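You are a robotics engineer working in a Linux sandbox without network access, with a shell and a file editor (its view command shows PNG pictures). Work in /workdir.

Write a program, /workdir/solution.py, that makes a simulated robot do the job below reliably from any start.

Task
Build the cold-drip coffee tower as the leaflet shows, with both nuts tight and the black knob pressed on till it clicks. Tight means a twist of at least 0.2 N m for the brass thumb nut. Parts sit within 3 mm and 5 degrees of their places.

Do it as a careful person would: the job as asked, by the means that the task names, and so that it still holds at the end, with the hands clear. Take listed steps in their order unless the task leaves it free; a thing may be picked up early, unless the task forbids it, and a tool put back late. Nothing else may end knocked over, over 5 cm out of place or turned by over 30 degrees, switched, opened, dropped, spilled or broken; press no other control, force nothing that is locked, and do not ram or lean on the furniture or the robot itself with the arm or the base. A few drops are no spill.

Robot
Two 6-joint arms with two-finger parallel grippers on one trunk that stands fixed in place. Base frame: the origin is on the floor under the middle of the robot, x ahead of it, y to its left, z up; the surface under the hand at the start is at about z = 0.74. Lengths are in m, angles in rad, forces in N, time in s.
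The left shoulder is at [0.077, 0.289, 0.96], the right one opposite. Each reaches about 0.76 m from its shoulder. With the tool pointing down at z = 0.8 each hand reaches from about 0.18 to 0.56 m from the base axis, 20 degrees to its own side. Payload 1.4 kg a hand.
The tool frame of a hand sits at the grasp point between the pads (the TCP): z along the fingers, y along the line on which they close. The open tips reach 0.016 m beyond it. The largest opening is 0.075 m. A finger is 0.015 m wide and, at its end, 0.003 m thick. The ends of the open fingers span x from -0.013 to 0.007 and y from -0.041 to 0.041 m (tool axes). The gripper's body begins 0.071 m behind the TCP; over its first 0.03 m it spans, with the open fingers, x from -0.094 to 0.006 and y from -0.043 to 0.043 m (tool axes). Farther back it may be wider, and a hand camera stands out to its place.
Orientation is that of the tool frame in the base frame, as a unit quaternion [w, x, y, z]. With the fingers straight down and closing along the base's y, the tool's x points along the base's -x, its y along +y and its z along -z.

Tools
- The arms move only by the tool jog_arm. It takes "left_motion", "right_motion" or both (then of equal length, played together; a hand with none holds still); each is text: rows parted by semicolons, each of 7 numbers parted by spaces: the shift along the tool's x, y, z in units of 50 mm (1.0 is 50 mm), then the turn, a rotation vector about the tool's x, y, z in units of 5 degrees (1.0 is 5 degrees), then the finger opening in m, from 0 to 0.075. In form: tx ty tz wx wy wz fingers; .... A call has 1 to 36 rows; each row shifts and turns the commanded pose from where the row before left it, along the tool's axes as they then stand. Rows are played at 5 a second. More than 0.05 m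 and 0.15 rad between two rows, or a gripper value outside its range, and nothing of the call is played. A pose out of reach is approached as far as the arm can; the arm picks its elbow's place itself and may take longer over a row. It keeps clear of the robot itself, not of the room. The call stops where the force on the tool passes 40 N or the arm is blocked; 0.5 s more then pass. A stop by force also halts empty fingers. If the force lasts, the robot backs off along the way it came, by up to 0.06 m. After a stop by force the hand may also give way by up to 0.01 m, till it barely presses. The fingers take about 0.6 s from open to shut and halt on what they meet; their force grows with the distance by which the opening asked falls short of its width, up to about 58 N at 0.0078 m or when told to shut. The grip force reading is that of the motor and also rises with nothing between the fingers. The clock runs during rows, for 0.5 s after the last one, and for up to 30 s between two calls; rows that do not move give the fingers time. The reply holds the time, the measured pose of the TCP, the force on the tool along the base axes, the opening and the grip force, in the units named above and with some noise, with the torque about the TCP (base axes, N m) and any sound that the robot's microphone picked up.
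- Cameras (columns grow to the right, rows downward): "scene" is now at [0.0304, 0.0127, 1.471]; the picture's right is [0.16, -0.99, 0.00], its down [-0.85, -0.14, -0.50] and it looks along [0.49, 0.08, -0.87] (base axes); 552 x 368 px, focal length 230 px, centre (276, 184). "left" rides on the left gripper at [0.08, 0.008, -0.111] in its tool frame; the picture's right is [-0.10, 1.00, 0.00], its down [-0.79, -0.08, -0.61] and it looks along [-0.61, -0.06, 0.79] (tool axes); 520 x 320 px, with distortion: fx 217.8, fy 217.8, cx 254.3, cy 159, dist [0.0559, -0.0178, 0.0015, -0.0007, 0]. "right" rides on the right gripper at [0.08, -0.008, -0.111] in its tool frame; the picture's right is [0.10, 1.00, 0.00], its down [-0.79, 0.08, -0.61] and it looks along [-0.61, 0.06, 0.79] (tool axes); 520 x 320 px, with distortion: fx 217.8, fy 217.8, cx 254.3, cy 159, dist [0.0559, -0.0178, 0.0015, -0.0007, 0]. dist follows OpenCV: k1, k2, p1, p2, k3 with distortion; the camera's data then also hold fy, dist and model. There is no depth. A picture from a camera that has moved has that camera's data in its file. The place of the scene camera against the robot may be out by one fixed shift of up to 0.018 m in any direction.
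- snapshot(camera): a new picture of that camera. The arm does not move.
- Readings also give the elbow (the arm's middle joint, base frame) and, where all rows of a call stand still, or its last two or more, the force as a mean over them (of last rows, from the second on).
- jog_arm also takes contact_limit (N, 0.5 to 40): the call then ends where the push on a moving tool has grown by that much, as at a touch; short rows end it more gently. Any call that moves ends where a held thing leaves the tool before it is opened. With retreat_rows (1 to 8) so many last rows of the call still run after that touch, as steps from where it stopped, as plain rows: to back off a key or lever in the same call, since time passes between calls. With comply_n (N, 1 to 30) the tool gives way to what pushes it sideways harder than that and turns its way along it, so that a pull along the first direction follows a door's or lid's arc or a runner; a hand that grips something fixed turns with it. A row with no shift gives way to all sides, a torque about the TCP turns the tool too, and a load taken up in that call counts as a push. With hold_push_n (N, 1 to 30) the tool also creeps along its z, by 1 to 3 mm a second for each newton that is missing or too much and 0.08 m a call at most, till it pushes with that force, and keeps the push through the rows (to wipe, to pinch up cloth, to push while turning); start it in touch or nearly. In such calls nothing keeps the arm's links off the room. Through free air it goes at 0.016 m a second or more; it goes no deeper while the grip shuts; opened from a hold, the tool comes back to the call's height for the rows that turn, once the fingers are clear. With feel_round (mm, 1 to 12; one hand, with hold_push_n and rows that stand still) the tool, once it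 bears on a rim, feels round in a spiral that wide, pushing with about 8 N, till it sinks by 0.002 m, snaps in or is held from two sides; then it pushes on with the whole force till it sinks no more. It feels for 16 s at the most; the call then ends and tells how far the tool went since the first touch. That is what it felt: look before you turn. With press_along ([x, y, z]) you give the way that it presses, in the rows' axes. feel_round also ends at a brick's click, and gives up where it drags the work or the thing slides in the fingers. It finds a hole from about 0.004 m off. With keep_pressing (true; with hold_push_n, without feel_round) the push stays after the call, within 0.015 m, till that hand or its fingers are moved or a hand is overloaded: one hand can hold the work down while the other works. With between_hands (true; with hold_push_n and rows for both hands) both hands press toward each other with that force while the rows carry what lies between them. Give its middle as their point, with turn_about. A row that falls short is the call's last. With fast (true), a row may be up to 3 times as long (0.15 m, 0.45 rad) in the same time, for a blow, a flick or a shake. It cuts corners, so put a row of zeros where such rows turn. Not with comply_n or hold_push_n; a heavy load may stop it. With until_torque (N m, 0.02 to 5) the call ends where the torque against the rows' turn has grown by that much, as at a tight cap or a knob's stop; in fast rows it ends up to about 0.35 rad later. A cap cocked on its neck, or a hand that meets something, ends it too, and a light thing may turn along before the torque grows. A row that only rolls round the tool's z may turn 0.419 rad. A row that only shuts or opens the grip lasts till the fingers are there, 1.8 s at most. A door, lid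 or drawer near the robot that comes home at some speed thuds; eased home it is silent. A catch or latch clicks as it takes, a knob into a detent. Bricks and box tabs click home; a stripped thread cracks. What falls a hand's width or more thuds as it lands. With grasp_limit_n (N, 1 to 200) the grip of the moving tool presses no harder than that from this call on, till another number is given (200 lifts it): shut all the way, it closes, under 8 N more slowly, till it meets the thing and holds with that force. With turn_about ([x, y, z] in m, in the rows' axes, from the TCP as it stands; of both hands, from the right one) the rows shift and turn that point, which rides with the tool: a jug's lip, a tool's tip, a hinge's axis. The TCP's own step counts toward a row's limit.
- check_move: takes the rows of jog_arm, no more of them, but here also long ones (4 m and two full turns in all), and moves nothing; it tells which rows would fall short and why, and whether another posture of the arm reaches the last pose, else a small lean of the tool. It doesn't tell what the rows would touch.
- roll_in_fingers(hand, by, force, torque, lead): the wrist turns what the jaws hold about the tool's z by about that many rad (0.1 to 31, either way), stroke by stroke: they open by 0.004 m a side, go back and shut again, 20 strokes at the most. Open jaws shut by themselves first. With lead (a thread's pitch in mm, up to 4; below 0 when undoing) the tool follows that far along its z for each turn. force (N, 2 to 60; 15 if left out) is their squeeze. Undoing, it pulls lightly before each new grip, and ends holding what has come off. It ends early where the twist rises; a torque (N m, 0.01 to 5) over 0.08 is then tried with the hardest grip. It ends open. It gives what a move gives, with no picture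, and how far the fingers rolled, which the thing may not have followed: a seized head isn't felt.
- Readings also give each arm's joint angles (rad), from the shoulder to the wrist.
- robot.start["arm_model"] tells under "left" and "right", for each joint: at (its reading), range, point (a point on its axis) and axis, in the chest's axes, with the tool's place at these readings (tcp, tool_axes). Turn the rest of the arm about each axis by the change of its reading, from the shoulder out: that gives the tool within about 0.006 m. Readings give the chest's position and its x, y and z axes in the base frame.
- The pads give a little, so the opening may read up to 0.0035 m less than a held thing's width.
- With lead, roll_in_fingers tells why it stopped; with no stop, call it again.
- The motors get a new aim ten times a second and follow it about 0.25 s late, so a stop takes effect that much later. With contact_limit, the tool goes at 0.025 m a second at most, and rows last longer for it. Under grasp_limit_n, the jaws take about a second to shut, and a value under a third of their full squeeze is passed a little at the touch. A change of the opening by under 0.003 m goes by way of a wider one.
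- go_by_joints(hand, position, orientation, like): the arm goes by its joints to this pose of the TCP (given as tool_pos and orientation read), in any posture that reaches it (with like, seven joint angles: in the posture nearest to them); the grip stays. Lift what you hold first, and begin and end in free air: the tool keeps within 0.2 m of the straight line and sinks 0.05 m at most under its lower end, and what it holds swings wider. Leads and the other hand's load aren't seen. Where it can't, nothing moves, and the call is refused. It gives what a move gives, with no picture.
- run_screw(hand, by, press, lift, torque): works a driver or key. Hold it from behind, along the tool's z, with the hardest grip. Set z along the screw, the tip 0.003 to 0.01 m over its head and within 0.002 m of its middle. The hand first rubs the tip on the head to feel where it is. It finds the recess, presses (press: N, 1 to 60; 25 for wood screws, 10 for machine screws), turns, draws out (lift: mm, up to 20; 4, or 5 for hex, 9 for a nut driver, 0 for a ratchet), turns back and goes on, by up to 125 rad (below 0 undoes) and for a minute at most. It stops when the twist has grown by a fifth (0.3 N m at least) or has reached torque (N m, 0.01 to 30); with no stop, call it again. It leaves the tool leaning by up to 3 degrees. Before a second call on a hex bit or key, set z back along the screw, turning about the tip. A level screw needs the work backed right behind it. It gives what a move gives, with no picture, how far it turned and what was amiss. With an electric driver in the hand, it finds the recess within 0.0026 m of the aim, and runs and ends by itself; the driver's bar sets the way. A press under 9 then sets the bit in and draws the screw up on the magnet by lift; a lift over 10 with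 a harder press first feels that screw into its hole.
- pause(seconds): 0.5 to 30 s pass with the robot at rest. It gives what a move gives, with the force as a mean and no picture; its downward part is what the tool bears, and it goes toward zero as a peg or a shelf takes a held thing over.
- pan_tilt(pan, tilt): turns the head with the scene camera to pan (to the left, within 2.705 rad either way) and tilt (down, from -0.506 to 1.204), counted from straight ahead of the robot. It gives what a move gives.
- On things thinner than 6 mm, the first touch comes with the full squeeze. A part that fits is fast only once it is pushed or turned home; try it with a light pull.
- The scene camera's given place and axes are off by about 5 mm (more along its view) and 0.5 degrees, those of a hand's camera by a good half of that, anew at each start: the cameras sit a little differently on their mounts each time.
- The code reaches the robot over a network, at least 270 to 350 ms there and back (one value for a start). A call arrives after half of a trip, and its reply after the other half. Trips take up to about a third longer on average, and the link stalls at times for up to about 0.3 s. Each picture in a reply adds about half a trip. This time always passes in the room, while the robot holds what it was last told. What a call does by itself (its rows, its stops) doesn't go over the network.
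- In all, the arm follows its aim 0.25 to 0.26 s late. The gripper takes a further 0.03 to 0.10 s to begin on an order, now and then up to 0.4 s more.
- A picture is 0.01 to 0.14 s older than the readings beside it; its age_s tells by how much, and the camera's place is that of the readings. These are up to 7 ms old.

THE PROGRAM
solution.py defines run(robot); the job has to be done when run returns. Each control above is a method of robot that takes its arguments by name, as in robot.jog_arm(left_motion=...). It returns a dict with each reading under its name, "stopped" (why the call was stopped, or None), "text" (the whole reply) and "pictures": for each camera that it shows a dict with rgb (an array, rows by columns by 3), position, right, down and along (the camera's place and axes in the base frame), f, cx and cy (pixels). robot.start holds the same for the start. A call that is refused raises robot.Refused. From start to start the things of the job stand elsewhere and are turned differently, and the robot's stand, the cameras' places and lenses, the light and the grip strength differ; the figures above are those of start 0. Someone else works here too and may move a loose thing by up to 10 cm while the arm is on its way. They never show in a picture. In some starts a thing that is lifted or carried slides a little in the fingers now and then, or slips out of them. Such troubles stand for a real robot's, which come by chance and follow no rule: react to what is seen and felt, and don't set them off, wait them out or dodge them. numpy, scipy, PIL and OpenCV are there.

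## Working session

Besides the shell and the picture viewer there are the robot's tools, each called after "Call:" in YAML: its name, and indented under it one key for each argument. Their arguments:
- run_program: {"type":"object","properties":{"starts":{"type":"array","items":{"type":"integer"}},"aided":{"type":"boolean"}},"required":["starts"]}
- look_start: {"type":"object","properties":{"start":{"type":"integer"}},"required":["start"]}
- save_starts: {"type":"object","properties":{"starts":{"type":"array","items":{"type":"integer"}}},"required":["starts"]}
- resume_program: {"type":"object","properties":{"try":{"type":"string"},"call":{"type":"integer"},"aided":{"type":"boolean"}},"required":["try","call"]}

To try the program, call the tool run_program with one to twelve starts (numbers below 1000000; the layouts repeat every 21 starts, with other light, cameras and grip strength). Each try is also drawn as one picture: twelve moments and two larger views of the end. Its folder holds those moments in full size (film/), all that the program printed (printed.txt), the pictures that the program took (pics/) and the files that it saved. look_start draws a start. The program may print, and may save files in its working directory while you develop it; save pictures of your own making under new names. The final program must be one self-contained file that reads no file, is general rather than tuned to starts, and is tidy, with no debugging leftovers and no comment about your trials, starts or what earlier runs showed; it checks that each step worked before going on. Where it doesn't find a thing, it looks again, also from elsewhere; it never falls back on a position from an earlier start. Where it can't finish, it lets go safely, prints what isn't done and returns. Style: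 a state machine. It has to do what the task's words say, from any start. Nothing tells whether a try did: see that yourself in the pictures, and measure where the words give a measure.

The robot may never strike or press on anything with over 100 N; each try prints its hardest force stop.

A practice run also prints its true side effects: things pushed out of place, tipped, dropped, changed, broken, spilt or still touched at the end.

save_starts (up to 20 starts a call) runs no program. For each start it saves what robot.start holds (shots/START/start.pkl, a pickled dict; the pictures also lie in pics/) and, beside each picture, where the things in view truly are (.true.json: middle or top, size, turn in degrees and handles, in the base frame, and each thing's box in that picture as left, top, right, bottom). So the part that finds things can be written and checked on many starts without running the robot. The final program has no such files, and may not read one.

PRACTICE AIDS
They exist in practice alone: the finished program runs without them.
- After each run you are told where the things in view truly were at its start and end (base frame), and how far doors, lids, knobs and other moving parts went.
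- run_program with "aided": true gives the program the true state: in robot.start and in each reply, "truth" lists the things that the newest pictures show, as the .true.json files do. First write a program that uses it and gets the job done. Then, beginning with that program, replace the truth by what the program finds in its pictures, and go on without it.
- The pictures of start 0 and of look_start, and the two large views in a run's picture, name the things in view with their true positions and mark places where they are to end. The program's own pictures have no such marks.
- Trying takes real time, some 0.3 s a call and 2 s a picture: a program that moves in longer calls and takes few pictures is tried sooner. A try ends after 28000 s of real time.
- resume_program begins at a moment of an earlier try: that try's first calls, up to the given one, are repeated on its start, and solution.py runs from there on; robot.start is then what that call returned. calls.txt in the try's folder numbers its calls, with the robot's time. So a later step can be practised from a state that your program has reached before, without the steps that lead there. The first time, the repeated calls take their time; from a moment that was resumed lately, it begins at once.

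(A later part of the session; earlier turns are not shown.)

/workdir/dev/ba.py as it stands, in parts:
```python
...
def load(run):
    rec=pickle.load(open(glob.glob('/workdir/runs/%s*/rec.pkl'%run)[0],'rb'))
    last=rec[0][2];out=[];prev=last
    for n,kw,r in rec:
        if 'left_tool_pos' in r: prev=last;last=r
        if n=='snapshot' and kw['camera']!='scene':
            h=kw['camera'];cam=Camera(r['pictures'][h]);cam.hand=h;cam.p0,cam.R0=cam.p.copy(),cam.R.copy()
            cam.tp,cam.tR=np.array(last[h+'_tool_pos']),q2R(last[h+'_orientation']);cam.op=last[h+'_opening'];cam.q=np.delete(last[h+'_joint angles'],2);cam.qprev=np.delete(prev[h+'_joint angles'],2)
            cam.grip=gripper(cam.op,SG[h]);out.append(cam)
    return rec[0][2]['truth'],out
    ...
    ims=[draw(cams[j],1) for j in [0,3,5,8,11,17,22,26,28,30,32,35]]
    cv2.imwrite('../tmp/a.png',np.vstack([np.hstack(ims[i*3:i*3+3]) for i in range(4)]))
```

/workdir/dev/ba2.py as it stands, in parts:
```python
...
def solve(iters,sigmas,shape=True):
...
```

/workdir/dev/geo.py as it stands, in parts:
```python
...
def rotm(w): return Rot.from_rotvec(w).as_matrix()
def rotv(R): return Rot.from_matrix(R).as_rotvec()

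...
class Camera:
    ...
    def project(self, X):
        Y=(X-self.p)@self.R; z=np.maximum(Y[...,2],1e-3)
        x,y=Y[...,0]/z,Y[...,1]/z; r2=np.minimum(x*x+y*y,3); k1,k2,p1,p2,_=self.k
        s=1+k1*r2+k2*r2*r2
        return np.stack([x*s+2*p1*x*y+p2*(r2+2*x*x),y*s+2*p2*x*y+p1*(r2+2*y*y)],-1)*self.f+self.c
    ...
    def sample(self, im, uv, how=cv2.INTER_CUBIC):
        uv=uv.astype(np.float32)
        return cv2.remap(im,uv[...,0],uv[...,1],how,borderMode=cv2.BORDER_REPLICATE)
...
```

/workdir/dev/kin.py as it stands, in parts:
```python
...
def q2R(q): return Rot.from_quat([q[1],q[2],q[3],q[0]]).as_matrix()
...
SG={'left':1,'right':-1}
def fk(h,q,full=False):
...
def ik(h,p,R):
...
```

View /workdir/tmp/a.png

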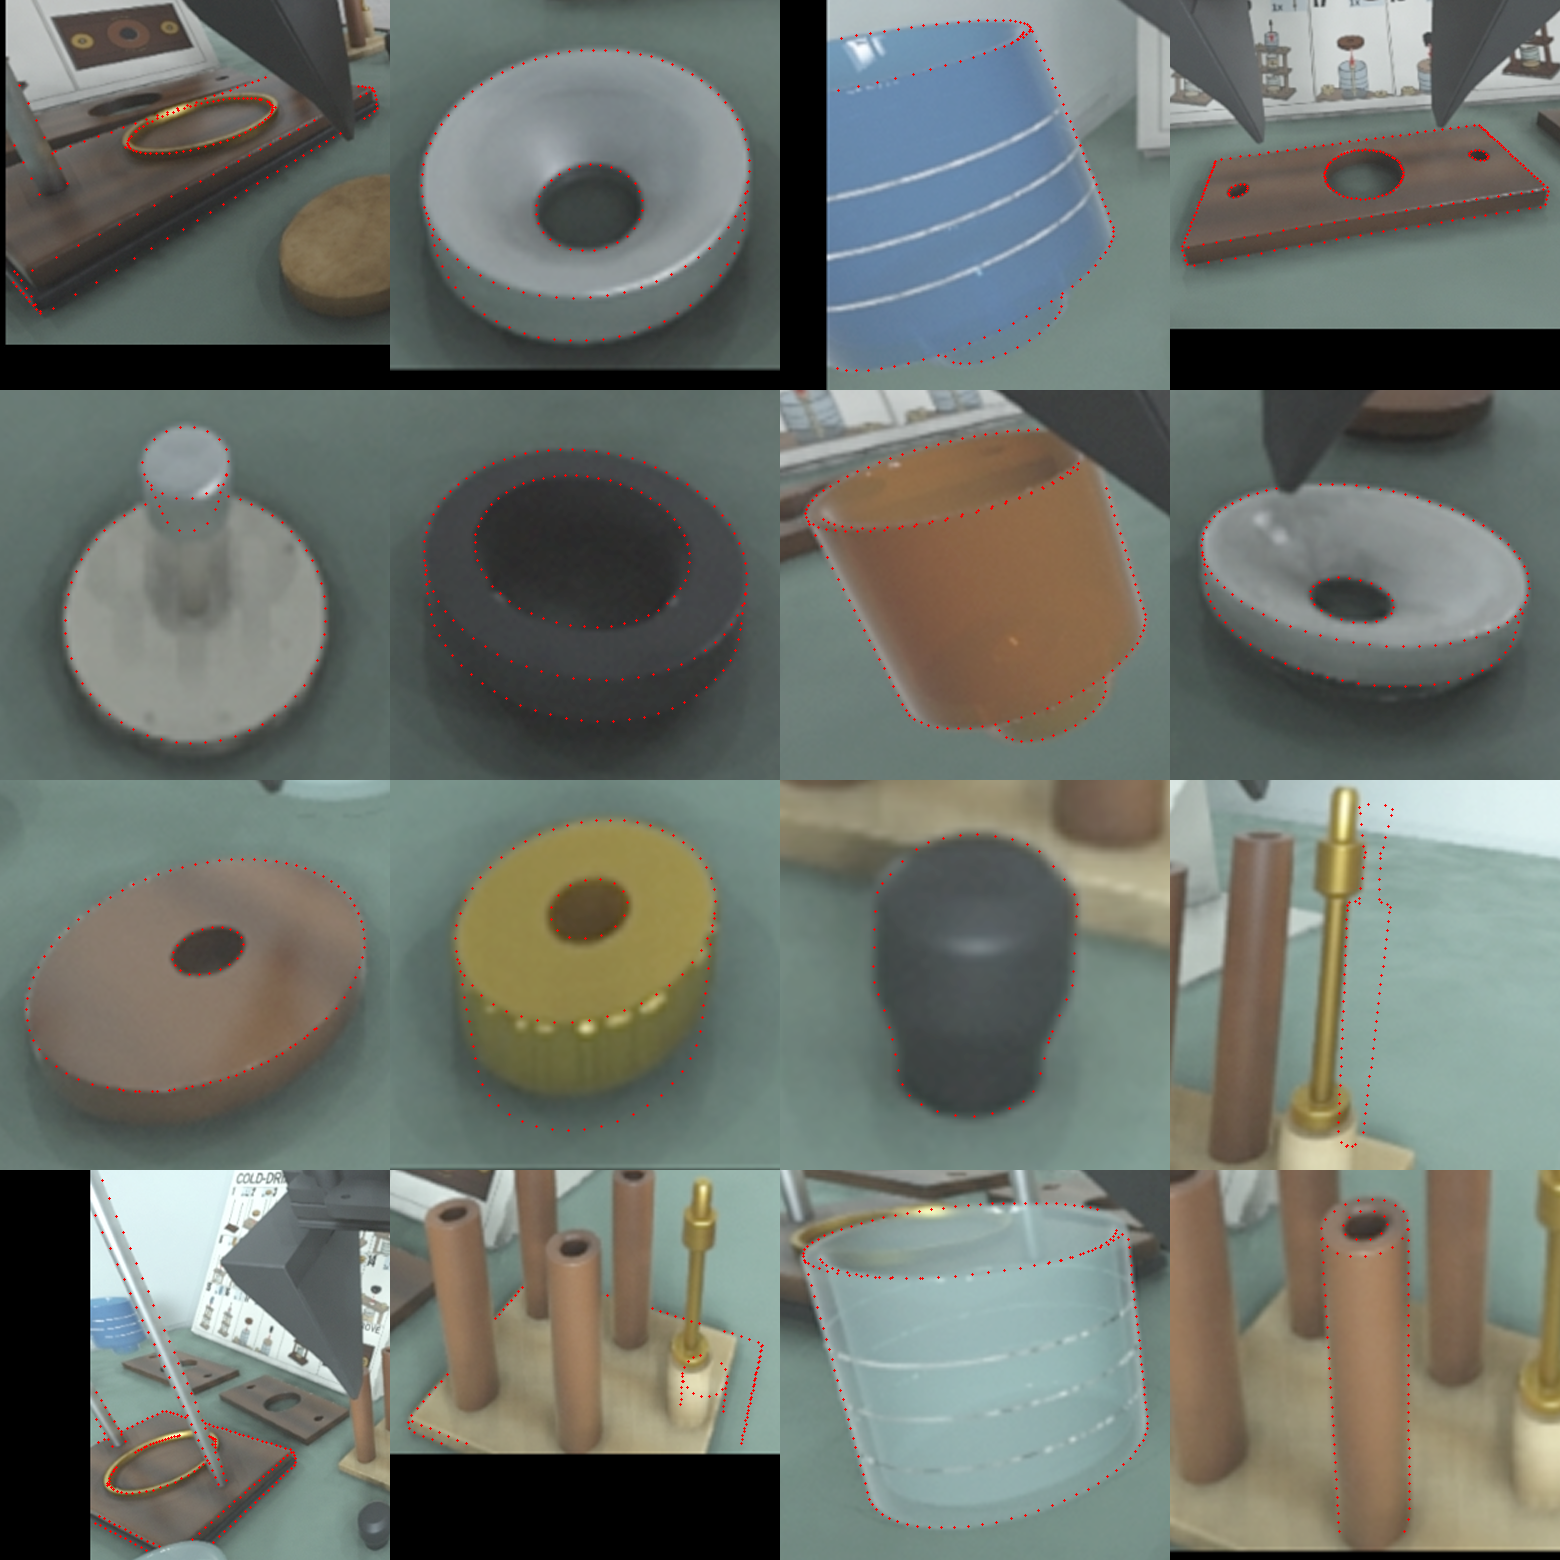

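```bash
cd /workdir/dev; cat > an1.py <<'EOF'
import pickle
from geo import *
P=pickle.load(open('poses.pkl','rb'))
for h in SG:
    D=[d for d in P if d['hand']==h]
    Y=[];JJ=[];W=[]
    for i,d in enumerate(D):
        dR=d['R']@d['R0'].T;tp=d['p']+dR@(d['tp']-d['p0']);w=rotv(dR)
        p,R,pts,ax=fk(h,d['q'],True)
        J=np.vstack([np.cross(ax,p-pts).T,ax.T]);e=np.r_[tp-d['tp'],w]
        dq=np.linalg.solve(J,e)
        if i%2==0: print(h[0],i,'dp',((tp-d['tp'])*1e3).round(1),'w tool',np.degrees(d['tR'].T@w).round(2),'dq',np.degrees(dq).round(2),'q',d['q'].round(2),np.sign(d['q']-d['qprev']).astype(int))
EOF
python3 an1.py
```

```text
l 0 dp [ 0.5 -3.6 -1. ] w tool [ 1.72 -1.07  3.26] dq [ 0.4  -0.9   1.   -1.72 -1.21 -2.87] q [0.37 0.05 1.78 1.3  1.58 0.38] [-1 -1  1  1  1 -1]
l 2 dp [ 1.9 -3.8 -1.4] w tool [ 0.43 -2.23  2.99] dq [ 0.25 -1.3   1.03 -1.39 -1.54 -2.76] q [ 0.12 -0.17  1.98  1.31  1.58 -0.56] [ 1 -1  1  1 -1 -1]
l 4 dp [-0.2 -0.6 -0.8] w tool [ 2.16 -0.86  3.4 ] dq [-0.32 -1.4   1.27 -1.66 -1.47 -3.73] q [ 0.   -0.09  1.93  1.33  1.58  0.5 ] [-1  1 -1 -1  0  1]
l 6 dp [ 1.6  0.1 -0.8] w tool [ 1.55 -1.37  3.07] dq [-0.34 -0.94  1.21 -1.8  -1.4  -3.42] q [0.11 0.34 1.87 0.94 1.58 0.11] [ 1  1 -1 -1 -1  1]
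l 8 dp [ 3.3 -0.3 -0.2] w tool [ 1.59 -0.88  3.17] dq [-0.23 -0.14  0.16 -0.92 -1.58 -3.41] q [-0.    0.79  1.13  1.19  1.58  0.01] [ 0  1 -1  1  0 -1]
l 10 dp [ 0.8 -1.9  4.4] w tool [ 0.93 -1.52  3.64] dq [ 0.11 -1.08  0.79 -0.98 -1.23 -3.29] q [-0.01  0.09  2.09  0.32  1.36 -0.26] [-1 -1  1 -1 -1 -1]
l 12 dp [-1.2 -1.8  5.1] w tool [ 0.76 -1.63  3.79] dq [ 0.32 -1.68  1.   -0.85 -0.85 -3.2 ] q [ 0.21 -0.23  2.48  0.07  1.32 -0.22] [ 1 -1  1 -1  1  1]
l 14 dp [ 1.2 -3.8  3. ] w tool [ 1.01 -1.62  3.35] dq [ 0.37 -0.79  0.46 -1.08 -1.17 -2.87] q [ 0.29 -0.05  1.62  1.13  1.46 -0.21] [ 1  1 -1  1  1  1]
l 16 dp [ 0.5 -4.6 -1.4] w tool [ 1.37 -1.1   3.14] dq [ 0.36 -0.33  0.59 -1.58 -1.16 -2.76] q [0.7  0.29 1.78 1.06 1.56 0.17] [ 1  1  1 -1  1  1]
l 18 dp [ 1.  -3.  -1.4] w tool [ 1.75 -0.99  3.43] dq [ 0.22 -0.55  0.92 -1.89 -1.31 -3.21] q [0.37 0.27 2.22 0.68 1.57 0.35] [-1 -1  1 -1  1  1]
l 20 dp [ 1.5 -2.7 -1. ] w tool [ 1.7  -1.8   3.27] dq [ 0.12 -1.37  0.95 -1.42 -1.65 -3.15] q [ 0.01 -0.26  2.04  1.34  1.57  0.03] [-1 -1  1  1  1 -1]
l 22 dp [-1.1 -4.7  4.8] w tool [ 0.87 -1.19  3.63] dq [ 1.02 -0.84  0.09 -0.41 -0.35 -2.74] q [ 0.38 -0.24  2.06  0.65  1.5  -0.1 ] [-1 -1  1 -1 -1 -1]
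l 24 dp [ 1.4 -3.7  1.8] w tool [ 1.14 -1.27  3.29] dq [ 0.25 -0.52  0.52 -1.17 -1.14 -3.01] q [ 0.44  0.35  1.32  1.11  1.53 -0.08] [ 1  1 -1  1  1 -1]
l 26 dp [ 0.6 -1.7  3.2] w tool [ 1.56 -1.44  3.46] dq [-0.05 -1.14  1.07 -1.34 -1.6  -3.48] q [ 0.    0.18  1.98  0.47  1.56 -0.01] [-1  1  1 -1  1  1]
l 28 dp [-0.6  2.9  3.4] w tool [ 1.82 -0.35  2.91] dq [-0.7  -1.06  1.2  -1.53 -1.9  -3.9 ] q [0.06 0.49 1.87 0.13 1.92 0.46] [ 1  1 -1  1  1  1]
l 30 dp [1.1 1.4 2.2] w tool [ 1.23 -0.78  3.02] dq [-0.36 -0.59  0.62 -0.95 -1.32 -3.39] q [0.1  0.47 1.8  0.39 1.63 0.1 ] [ 1 -1  1 -1 -1 -1]
l 32 dp [ 0.5 -1.7  3.1] w tool [ 1.38 -1.24  3.26] dq [ 0.08 -1.03  1.   -1.33 -1.22 -3.27] q [0.1  0.22 1.95 0.43 1.63 0.09] [-1 -1  1  1 -1 -1]
l 34 dp [ 2.4 -2.6 -0.7] w tool [ 1.43 -1.52  3.29] dq [ 0.08 -0.74  1.04 -1.86 -1.38 -3.22] q [0.2  0.48 1.77 0.87 1.58 0.03] [-1  1 -1  1 -1 -1]
l 36 dp [ 2.4 -1.1  1.6] w tool [ 1.25 -1.69  3.32] dq [-0.08 -1.17  0.89 -1.23 -1.47 -3.36] q [-0.14  0.04  2.47  0.38  1.55 -0.13] [-1  1  1 -1 -1 -1]
l 38 dp [ 1.7 -3.9  2.5] w tool [ 0.77 -1.23  3.43] dq [ 0.65 -0.62  0.25 -0.81 -0.61 -2.8 ] q [ 0.53  0.03  2.65  0.02  1.53 -0.1 ] [ 1 -1  1 -1 -1  1]
l 40 dp [-0.5 -5.7 -1.2] w tool [ 1.48 -1.01  3.42] dq [ 0.65 -0.29  0.56 -1.53 -1.2  -2.8 ] q [0.67 0.22 1.94 0.89 1.59 0.19] [-1 -1 -1  1  1  1]
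r 0 dp [-0.9 -3.4 -0.1] w tool [-0.08  1.03 -0.68] dq [-0.69  0.3  -0.11  0.68 -0.57 -1.38] q [0.52 0.14 1.68 1.34 1.56 0.51] [-1 -1  1 -1  1  0]
r 2 dp [ 1.4 -1.4 -1.1] w tool [-0.84  0.3  -0.21] dq [-0.7   0.77 -0.4   0.42 -0.41 -0.91] q [ 0.62 -0.09  1.92  1.33  1.56 -0.74] [ 1 -1  1 -1  1 -1]
r 4 dp [ 0.9 -4.6 -0.2] w tool [-0.34  0.89 -0.18] dq [-1.02  0.45 -0.37  0.74 -0.53 -1.2 ] q [0.52 0.24 1.84 1.04 1.56 0.2 ] [ 1  1  1 -1  0 -1]
r 6 dp [ 1.4 -2.6 -0.2] w tool [-0.57  0.72 -0.63] dq [-0.66  0.69 -0.88  0.87 -0.63 -1.29] q [0.41 0.48 1.8  0.86 1.56 0.07] [-1  1 -1  1  1 -1]
r 8 dp [-1.  -2.9 -2.7] w tool [-0.47  1.18 -0.7 ] dq [-0.44  0.73 -0.81  1.27 -0.63 -1.11] q [ 0.31  0.49  1.64  0.56  1.56 -0.03] [-1 -1 -1 -1 -1 -1]
r 10 dp [ 0.6 -5.4 -3.1] w tool [-0.18  1.17 -0.59] dq [-0.9   0.53 -0.52  1.19 -0.76 -1.27] q [ 0.44  0.07  2.16  0.13  1.53 -0.04] [ 1 -1  1 -1 -1 -1]
r 12 dp [ 0.3 -4.  -0.8] w tool [-0.23  1.23 -0.73] dq [-0.65  0.7  -0.96  1.46 -0.62 -1.27] q [0.63 0.16 1.38 1.14 1.6  0.09] [ 1  1 -1  1  1  1]
r 14 dp [ 3.8 -6.9 -1.7] w tool [ 0.23  1.12 -0.42] dq [-1.09  0.66 -0.46  0.92 -0.16 -1.5 ] q [0.86 0.6  1.66 0.87 1.59 0.33] [ 1  1  1 -1 -1  1]
r 16 dp [-0.4 -4.7 -0.1] w tool [-0.19  0.95 -0.37] dq [-1.05  0.12  0.06  0.57 -0.61 -1.43] q [0.51 0.1  1.72 1.32 1.56 0.5 ] [ 1  1 -1 -1 -1  1]
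r 18 dp [ 0.9 -3.5 -2.3] w tool [-0.4   1.05 -0.75] dq [-0.84  0.84 -0.8   1.05 -0.75 -1.52] q [ 0.44  0.2   2.5  -0.06  1.54 -0.05] [-1 -1  1 -1 -1 -1]
r 20 dp [ 1.  -5.4 -2.6] w tool [-0.46  1.14 -0.7 ] dq [-1.02  0.58 -0.79  1.25 -1.17 -1.45] q [ 0.4   0.47  2.09 -0.04  1.64  0.1 ] [ 1  1 -1  1  1  1]
r 22 dp [-0.3 -2.7 -1.6] w tool [-0.46  1.15 -0.75] dq [-0.43  0.77 -1.26  1.62 -0.73 -1.08] q [0.29 0.59 1.44 0.55 1.6  0.04] [-1  1 -1  1 -1 -1]
r 24 dp [-0.1 -5.1 -2.4] w tool [-0.51  1.16 -0.58] dq [-0.91  0.63 -0.65  1.12 -1.02 -1.35] q [0.34 0.34 1.84 0.46 1.6  0.06] [ 1 -1 -1  1  1  1]
r 26 dp [ 3.9 -6.5 -3.9] w tool [-0.1   1.34 -0.72] dq [-1.15  0.75 -0.71  1.32 -0.73 -1.67] q [ 0.83  0.39  2.18 -0.06  1.56 -0.02] [ 1  1  1 -1 -1 -1]
r 28 dp [-0.5 -2.  -0. ] w tool [-0.71  0.37 -0.6 ] dq [-0.99  0.22 -0.09  0.23 -0.73 -1.59] q [ 0.   -0.25  2.04  1.34  1.58  0.01] [-1 -1  1  1 -1 -1]
```

```bash
cd /workdir/dev; cat > an2.py <<'EOF'
import pickle,sys
from geo import *
P=pickle.load(open(sys.argv[1] if len(sys.argv)>1 else 'poses.pkl','rb'))
def feats(h,d):
    q=d['q'];p,R,pts,ax=fk(h,q,True);c=d['tp']
    J=np.vstack([np.cross(ax,c-pts).T,ax.T])
    m=[(0.5*(pts[1]+pts[2]),1.3,1),(0.5*(pts[2]+pts[3]),1.0,2),(0.5*(pts[3]+pts[4]),0.45,3),(pts[4],0.4,4),(p-0.1*R[:,2]-0.04*R[:,0],0.7,5)]
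    tau=np.array([sum(ax[j]@np.cross(x-pts[j],[0,0,-9.81*w]) for x,w,k in m if k>=j) for j in range(6)])
    F={'off':(J,.03),'grav':((J*tau)[:,1:],.005),'gain':(J*(q-[.3,.2,1.9,.7,1.57,0]),.01),'back':(J*np.sign(d['q']-d['qprev']),.003),
       'gsign':((J*np.tanh(tau/.05))[:,3:],.003),
       'basep':(np.vstack([np.eye(3),np.zeros((3,3))]),.003),'baser':(np.vstack([np.cross(np.eye(3),c-pts[0]).T,np.eye(3)])[:,:2],.005),
       'mountp':(np.vstack([R,np.zeros((3,3))]),.003),'mountr':(np.vstack([np.cross(R.T,c-d['p0']).T,R]),.005),
       'sin':(np.hstack([J*np.sin(2*q),J*np.cos(2*q)]),.003)}
    return F
for h in SG:
    D=[d for d in P if d['hand']==h]
    E=[]
    for d in D:
        dR=d['R']@d['R0'].T;E.append(np.r_[d['p']+dR@(d['tp']-d['p0'])-d['tp'],rotv(dR)])
    E=np.array(E);FS=[feats(h,d) for d in D]
    for keys in (['off'],['off','mountp','mountr'],['off','mountp','mountr','grav'],['off','mountp','mountr','basep','baser'],['off','mountp','mountr','grav','basep','baser'],['off','mountp','mountr','grav','back'],['off','mountp','mountr','grav','gain'],['off','mountp','mountr','grav','basep','baser','gain','back','gsign'],['off','mountp','mountr','grav','basep','baser','gain','back','gsign','sin']):
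        A=np.array([np.hstack([F[k][0]*F[k][1] for k in keys]) for F in FS]);sc=np.concatenate([[FS[0][k][1]]*FS[0][k][0].shape[1] for k in keys])
        w=np.array([1/5e-4]*3+[1/2e-3]*3)
        res=[]
        def fit(I):
            M=(A[I]*w[None,:,None]).reshape(-1,A.shape[2]);y=(E[I]*w).ravel()
            return np.linalg.solve(M.T@M+np.eye(A.shape[2]),M.T@y)
        for i in range(len(D)): res.append(E[i]-A[i]@fit(np.arange(len(D))!=i))
        res=np.array(res);r=np.sqrt((res**2).mean(0));x=fit(np.arange(len(D)))*sc
        print(h,keys,'LOO',(r[:3]*1e3).round(2),np.degrees(r[3:]).round(2))
        if len(keys) in (4,9):
            o=0
            for k in keys:
                n=FS[0][k][0].shape[1];print('    ',k,(x[o:o+n]*1e3).round(1));o+=n
EOF
python3 an2.py
```

```text
left ['off'] LOO [1.18 2.03 1.43] [0.23 0.25 0.17]
left ['off', 'mountp', 'mountr'] LOO [1.1  1.63 1.43] [0.21 0.27 0.17]
left ['off', 'mountp', 'mountr', 'grav'] LOO [0.91 1.64 0.84] [0.19 0.17 0.17]
     off [ -6.9 -33.9  24.  -19.7 -24.  -61.3]
     mountp [-2.  -2.4  1.7]
     mountr [ 1.1 -2.6  1.9]
     grav [ 1.8 -1.1  7.1  3.2  0. ]
left ['off', 'mountp', 'mountr', 'basep', 'baser'] LOO [0.58 0.9  0.47] [0.1  0.26 0.17]
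left ['off', 'mountp', 'mountr', 'grav', 'basep', 'baser'] LOO [0.56 0.89 0.4 ] [0.1  0.13 0.17]
left ['off', 'mountp', 'mountr', 'grav', 'back'] LOO [0.85 1.55 0.87] [0.2  0.17 0.1 ]
left ['off', 'mountp', 'mountr', 'grav', 'gain'] LOO [0.97 1.35 0.82] [0.19 0.16 0.21]
left ['off', 'mountp', 'mountr', 'grav', 'basep', 'baser', 'gain', 'back', 'gsign'] LOO [0.43 0.42 0.41] [0.08 0.11 0.08]
     off [ -6.9  -6.8  -1.5 -19.2 -26.8 -60.6]
     mountp [-3.5  0.   1.8]
     mountr [ 2.8 -2.1  1.6]
     grav [ 1.5  1.   3.   0.6 -0. ]
     basep [-5.8 -1.  -0.2]
     baser [  2.7 -11.7]
     gain [ 2.3 -0.6  2.2  0.4 -7.6  0.5]
     back [-2.6 -0.5 -0.1 -1.  -1.6 -0.8]
     gsign [ 1.4  0.  -0.1]
left ['off', 'mountp', 'mountr', 'grav', 'basep', 'baser', 'gain', 'back', 'gsign', 'sin'] LOO [0.45 0.43 0.42] [0.08 0.11 0.08]
right ['off'] LOO [1.32 1.66 0.7 ] [0.18 0.25 0.23]
right ['off', 'mountp', 'mountr'] LOO [1.18 1.42 0.69] [0.2  0.2  0.22]
right ['off', 'mountp', 'mountr', 'grav'] LOO [0.91 1.5  0.65] [0.18 0.13 0.22]
     off [ -3.9   3.9 -10.4  16.8  -7.6 -14. ]
     mountp [-1.  -3.2  1.5]
     mountr [-1.1 -0.1  0. ]
     grav [ 0.1  0.6  8.5  1.4 -0. ]
right ['off', 'mountp', 'mountr', 'basep', 'baser'] LOO [0.75 0.96 0.61] [0.19 0.19 0.2 ]
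right ['off', 'mountp', 'mountr', 'grav', 'basep', 'baser'] LOO [0.72 0.95 0.57] [0.11 0.1  0.21]
right ['off', 'mountp', 'mountr', 'grav', 'back'] LOO [0.78 0.76 0.6 ] [0.18 0.14 0.12]
right ['off', 'mountp', 'mountr', 'grav', 'gain'] LOO [0.82 1.07 0.61] [0.18 0.13 0.2 ]
right ['off', 'mountp', 'mountr', 'grav', 'basep', 'baser', 'gain', 'back', 'gsign'] LOO [0.34 0.31 0.3 ] [0.08 0.08 0.05]
     off [ -3.2   6.1  -8.3  16.7 -15.4 -12.1]
     mountp [-1.1 -2.6 -0.1]
     mountr [0.2 2.5 0.6]
     grav [ 0.3  1.2  6.1  0.1 -0. ]
     basep [ 2.3 -0.5 -2.5]
     baser [ -1.4 -13.6]
     gain [ 0.1  7.1  2.9  1.6 -2.7 -0.9]
     back [-3.  -1.1 -0.3 -1.  -1.8 -1.2]
     gsign [ 1.   0.6 -0. ]
right ['off', 'mountp', 'mountr', 'grav', 'basep', 'baser', 'gain', 'back', 'gsign', 'sin'] LOO [0.34 0.3  0.25] [0.08 0.08 0.05]
```

```bash
cd /workdir/dev; cat > an3.py <<'EOF'
import pickle,glob
from geo import *
rec=pickle.load(open(glob.glob('/workdir/runs/004*/rec.pkl')[0],'rb'))
st=rec[0][2]
cmd={h:[np.array(st[h+'_tool_pos']),q2R(st[h+'_orientation'])] for h in SG}
for n,kw,r in rec:
    if n!='jog_arm': continue
    for h in SG:
        if h+'_motion' in kw:
            qs=[ik(h,*cmd[h])]
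            for row in kw[h+'_motion'].split(';'):
                v=np.array(row.split(),float);p,R=cmd[h];cmd[h]=[p+R@v[:3]*.05,R@rotm(np.radians(v[3:6]*5))];qs.append(ik(h,*cmd[h]))
            q=np.delete(r[h+'_joint angles'],2)
            print(h[0],'err',((q-qs[-1])*1e3).round(0),'move',((qs[-1]-qs[0])*1e3).round(0),'last',((qs[-2]-qs[-3])*1e3).round(0))
EOF
python3 an3.py
```

```text
l err [  6.  14. -12. -13.  10.  17.] move [-190. -248.  242.   10.   -9. -176.] last [-72. -77.  67.  12.  -3. -68.]
l err [  3.  14. -12. -16.  12.  16.] move [-362. -184.  173.   10.    0. -362.] last [-103.  -34.   29.    5.    0. -103.]
l err [ -7.  10. -10. -18.   9.  17.] move [ 126.  -33.   27.    6.   -0. -572.] last [ 20. -10.   8.   2.  -0. -97.]
l err [ -3.  13. -12. -14.   9.  21.] move [  90.  -90.   69.   21.   -0. -608.] last [  11.  -18.   13.    5.   -0. -106.]
l err [  8.  -3.  14.  10.   9. -17.] move [-224.  176. -143.  -33.    0. 1696.] last [-14.  -4.   4.   0.   0. 106.]
l err [ -4. -11. -14.  18.   9.  23.] move [  78.  191.  131. -322.   -0. -445.] last [ 15.  43.  20. -63.  -0. -90.]
l err [ -6. -21.  26.   5.   7. -10.] move [  45.  262. -201.  -61.   -0.   45.] last [ 13.  87. -75. -12.  -0.  13.]
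l err [ -2. -24.  27. -23.   7.  14.] move [-116.  134. -196.   62.    0. -116.] last [ -55.   70. -104.   34.    0.  -55.]
l err [ -2. -30.  29. -25.   7.  10.] move [   0.  327. -542.  215.   -0.    0.] last [   0.  121. -210.   89.   -0.    0.]
l err [ 0. 12. -6. 19.  7. 10.] move [  -0. -393.  432. -388.   -0.   -0.] last [  -0. -120.  126. -122.   -0.    0.]
l err [  7.  19. -11.  19.  22.  20.] move [ -16. -355.  561. -522. -231. -285.] last [ -8. -60.  97. -95. -56. -55.]
l err [ -6.  10.  -6. -21.  18.  19.] move [  64. -165.  159.   30.  -67.  -91.] last [ 35. -82.  75.  19. -32. -44.]
l err [ -1.  13. -10.  23. -15. -12.] move [ 164. -157.  237. -287.   62.  171.] last [  88.  -72.  114. -145.   42.   86.]
l err [-10.   5.  17. -30. -12.  -1.] move [  15.  -27. -361.  473.   29.   -8.] last [   5.    9. -129.  148.   10.   -2.]
l err [ -7. -19.  29. -28. -14.  -6.] move [  73.  242. -541.  635.  114.   10.] last [  23.   94. -188.  206.   35.    8.]
l err [ -5. -16.  26. -21. -16. -14.] move [207. 181. -22.  93.  91. 187.] last [ 64.  70. -15.  31.  18.  61.]
l err [ -7. -12. -12.  14.  -7. -16.] move [ 203.  153.  228. -206.    3.  202.] last [ 39.  46.  28. -39.  -5.  39.]
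l err [ -5. -12. -11.  17.  -7. -11.] move [   0.  129.  169. -298.    0.    0.] last [  0.  52.  46. -98.   0.   0.]
l err [  6.  26. -14.  10.  -4. -11.] move [-348. -186.  266.  -80.   -0.  175.] last [-79. -31.  41. -10.  -0.  25.]
l err [  5.  18.  14. -18.  -4.  -4.] move [  -0. -206. -446.  652.   -0.   -0.] last [ -0.  -7. -99. 106.  -0.  -0.]
l err [ 12.   6. -14.  -9.   0.  26.] move [-362. -299.  265.   35.   -0. -362.] last [-114.  -64.   49.   15.   -0. -114.]
r err [  5.  17. -17.  16. -12.  -4.] move [ -12. -127.  193.  -68.   13.    4.] last [ -6. -62.  93. -32.   6.   2.]
r err [-11.  -6.  11.   3. -11.  20.] move [  96.   25.  -28.    3.    0. -602.] last [  16.   -1.    1.   -0.    0. -100.]
r err [ -7.  13. -11.   4.  -9.  24.] move [  15. -250.  255.   -5.    0. -683.] last [   0.  -47.   43.    4.    0. -116.]
r err [  6. -10.  14.   8.  -9. -22.] move [-135.  156. -151.   -5.   -0. 1611.] last [ -5.  -3.   3.  -0.  -0. 112.]
r err [ -7. -10. -21.  17.  -9.  21.] move [  38.  201.   89. -290.    0. -660.] last [   8.   34.   12.  -46.    0. -109.]
r err [ -6. -12. -16.  22.  -9.  14.] move [   0.  135.  170. -305.    0.    0.] last [   0.   55.   46. -101.    0.    0.]
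r err [  6. -18.  19. -14.  -7.  15.] move [-129.  108. -256.  148.   -0. -129.] last [-39.  40. -92.  52.  -0. -39.]
r err [  7. -17.  16.  14.  -4.  16.] move [ -55.   25.  -99. -100.   -0.  -55.] last [-18.  10. -33. -36.  -2. -17.]
r err [ 3. 30. 17. 19.  9.  9.] move [ -43.  -61.  -58. -230.  -22.  -37.] last [-10.  -9. -13. -65.  -8.  -8.]
r err [  7.  24. -12.  24.  15.  11.] move [ -13. -137.  296. -421.  -18.   -2.] last [  -4.  -38.   93. -143.   -7.    0.]
r err [ -5.  22. -17.  -1.  10.  12.] move [ 156. -269.  260.    9.  -13.  -13.] last [ 45. -65.  55.  10.   1.   1.]
r err [ -4.  19.  20. -20.  15.  19.] move [ 128. -131. -201.  334.  -33.  -33.] last [ 33. -20. -61.  82.  -7.  -8.]
r err [ -8. -17.  19. -20. -17. -19.] move [  68.  261. -616.  703.  137.  195.] last [  13.   83. -172.  178.   24.   51.]
r err [ -8. -11. -17.  13.  -8. -17.] move [152. 113. 227. -75.  -4. 159.] last [ 29.  35.  34. -16.  -7.  31.]
r err [ -4. -17.  -5.   9.  16.  -8.] move [  69.  323.   78. -233.  -47.   73.] last [ 13.  79.  -8. -37. -11.  13.]
r err [  1.  12.  24. -16.  10. -18.] move [-347. -498.   32.  466.   -0.  177.] last [-61. -47. -37.  84.  -0.  14.]
r err [  5.   9. -15.  -7.  10.  43.] move [-782. -433.  389.   44.   -0. -782.] last [-128.  -33.   23.    9.   -0. -128.]
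```

View /workdir/runs/005_start0/film.png

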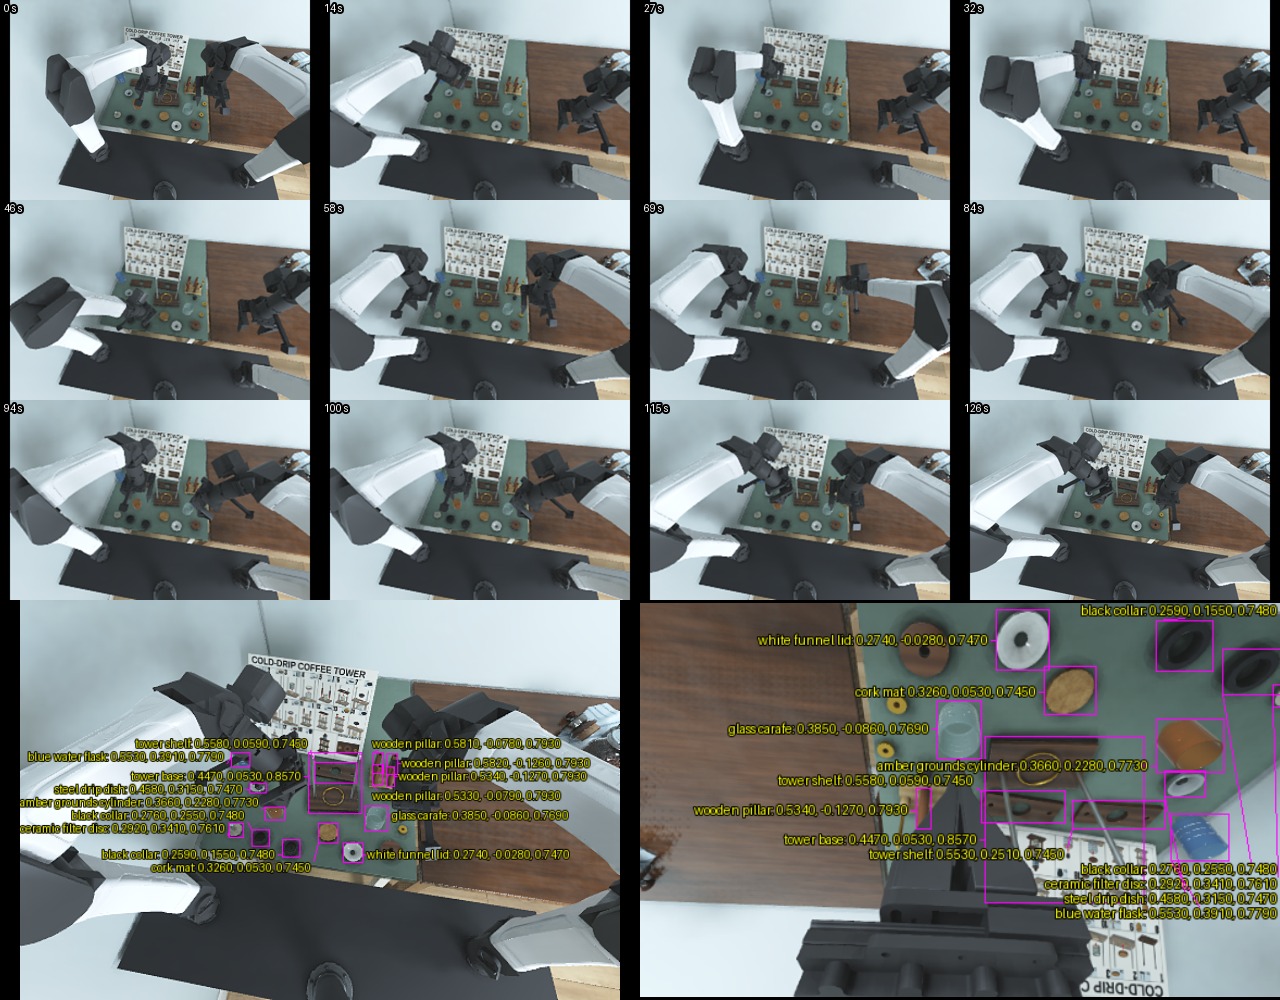

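```bash
cd /workdir; ls runs/005_start0/film; python3 -c "
import cv2,glob
for f in sorted(glob.glob('runs/005_start0/film/*'))[:3]: print(f,cv2.imread(f).shape)"
```

```text
00_0s.png
01_14s.png
02_27s.png
03_32s.png
04_46s.png
05_58s.png
06_69s.png
07_84s.png
08_94s.png
09_100s.png
10_115s.png
11_126s.png
runs/005_start0/film/00_0s.png (400, 640, 3)
runs/005_start0/film/01_14s.png (400, 640, 3)
runs/005_start0/film/02_27s.png (400, 640, 3)
```

```bash
cd /workdir/dev; cat > top.py <<'EOF'
import pickle,json
from geo import *
ims=[]
for s in range(20):
    st=pickle.load(open(f'../shots/{s}/start.pkl','rb'));cam=Camera(st['pictures']['scene'])
    xs=np.arange(0.9,0.1,-0.0025);ys=np.arange(0.66,-0.32,-0.0025)
    X=np.stack([*np.meshgrid(xs,ys,indexing='ij'),np.full((len(xs),len(ys)),.74)],-1)
    im=cam.sample(cam.rgb[:,:,::-1].copy(),cam.project(X))
    for x in np.arange(.2,.9,.1):
        for y in np.arange(-.3,.65,.1): cv2.circle(im,(int((0.66-y)/.0025),int((.9-x)/.0025)),1,(0,0,255) if abs(y)>1e-3 else (255,0,0),-1)
    cv2.putText(im,str(s),(5,20),0,0.7,(0,0,255),2);ims.append(im)
cv2.imwrite('../tmp/a.png',np.vstack([np.hstack(ims[i*4:i*4+4]) for i in range(5)]))
EOF
python3 top.py
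```

```text
(no output)
```

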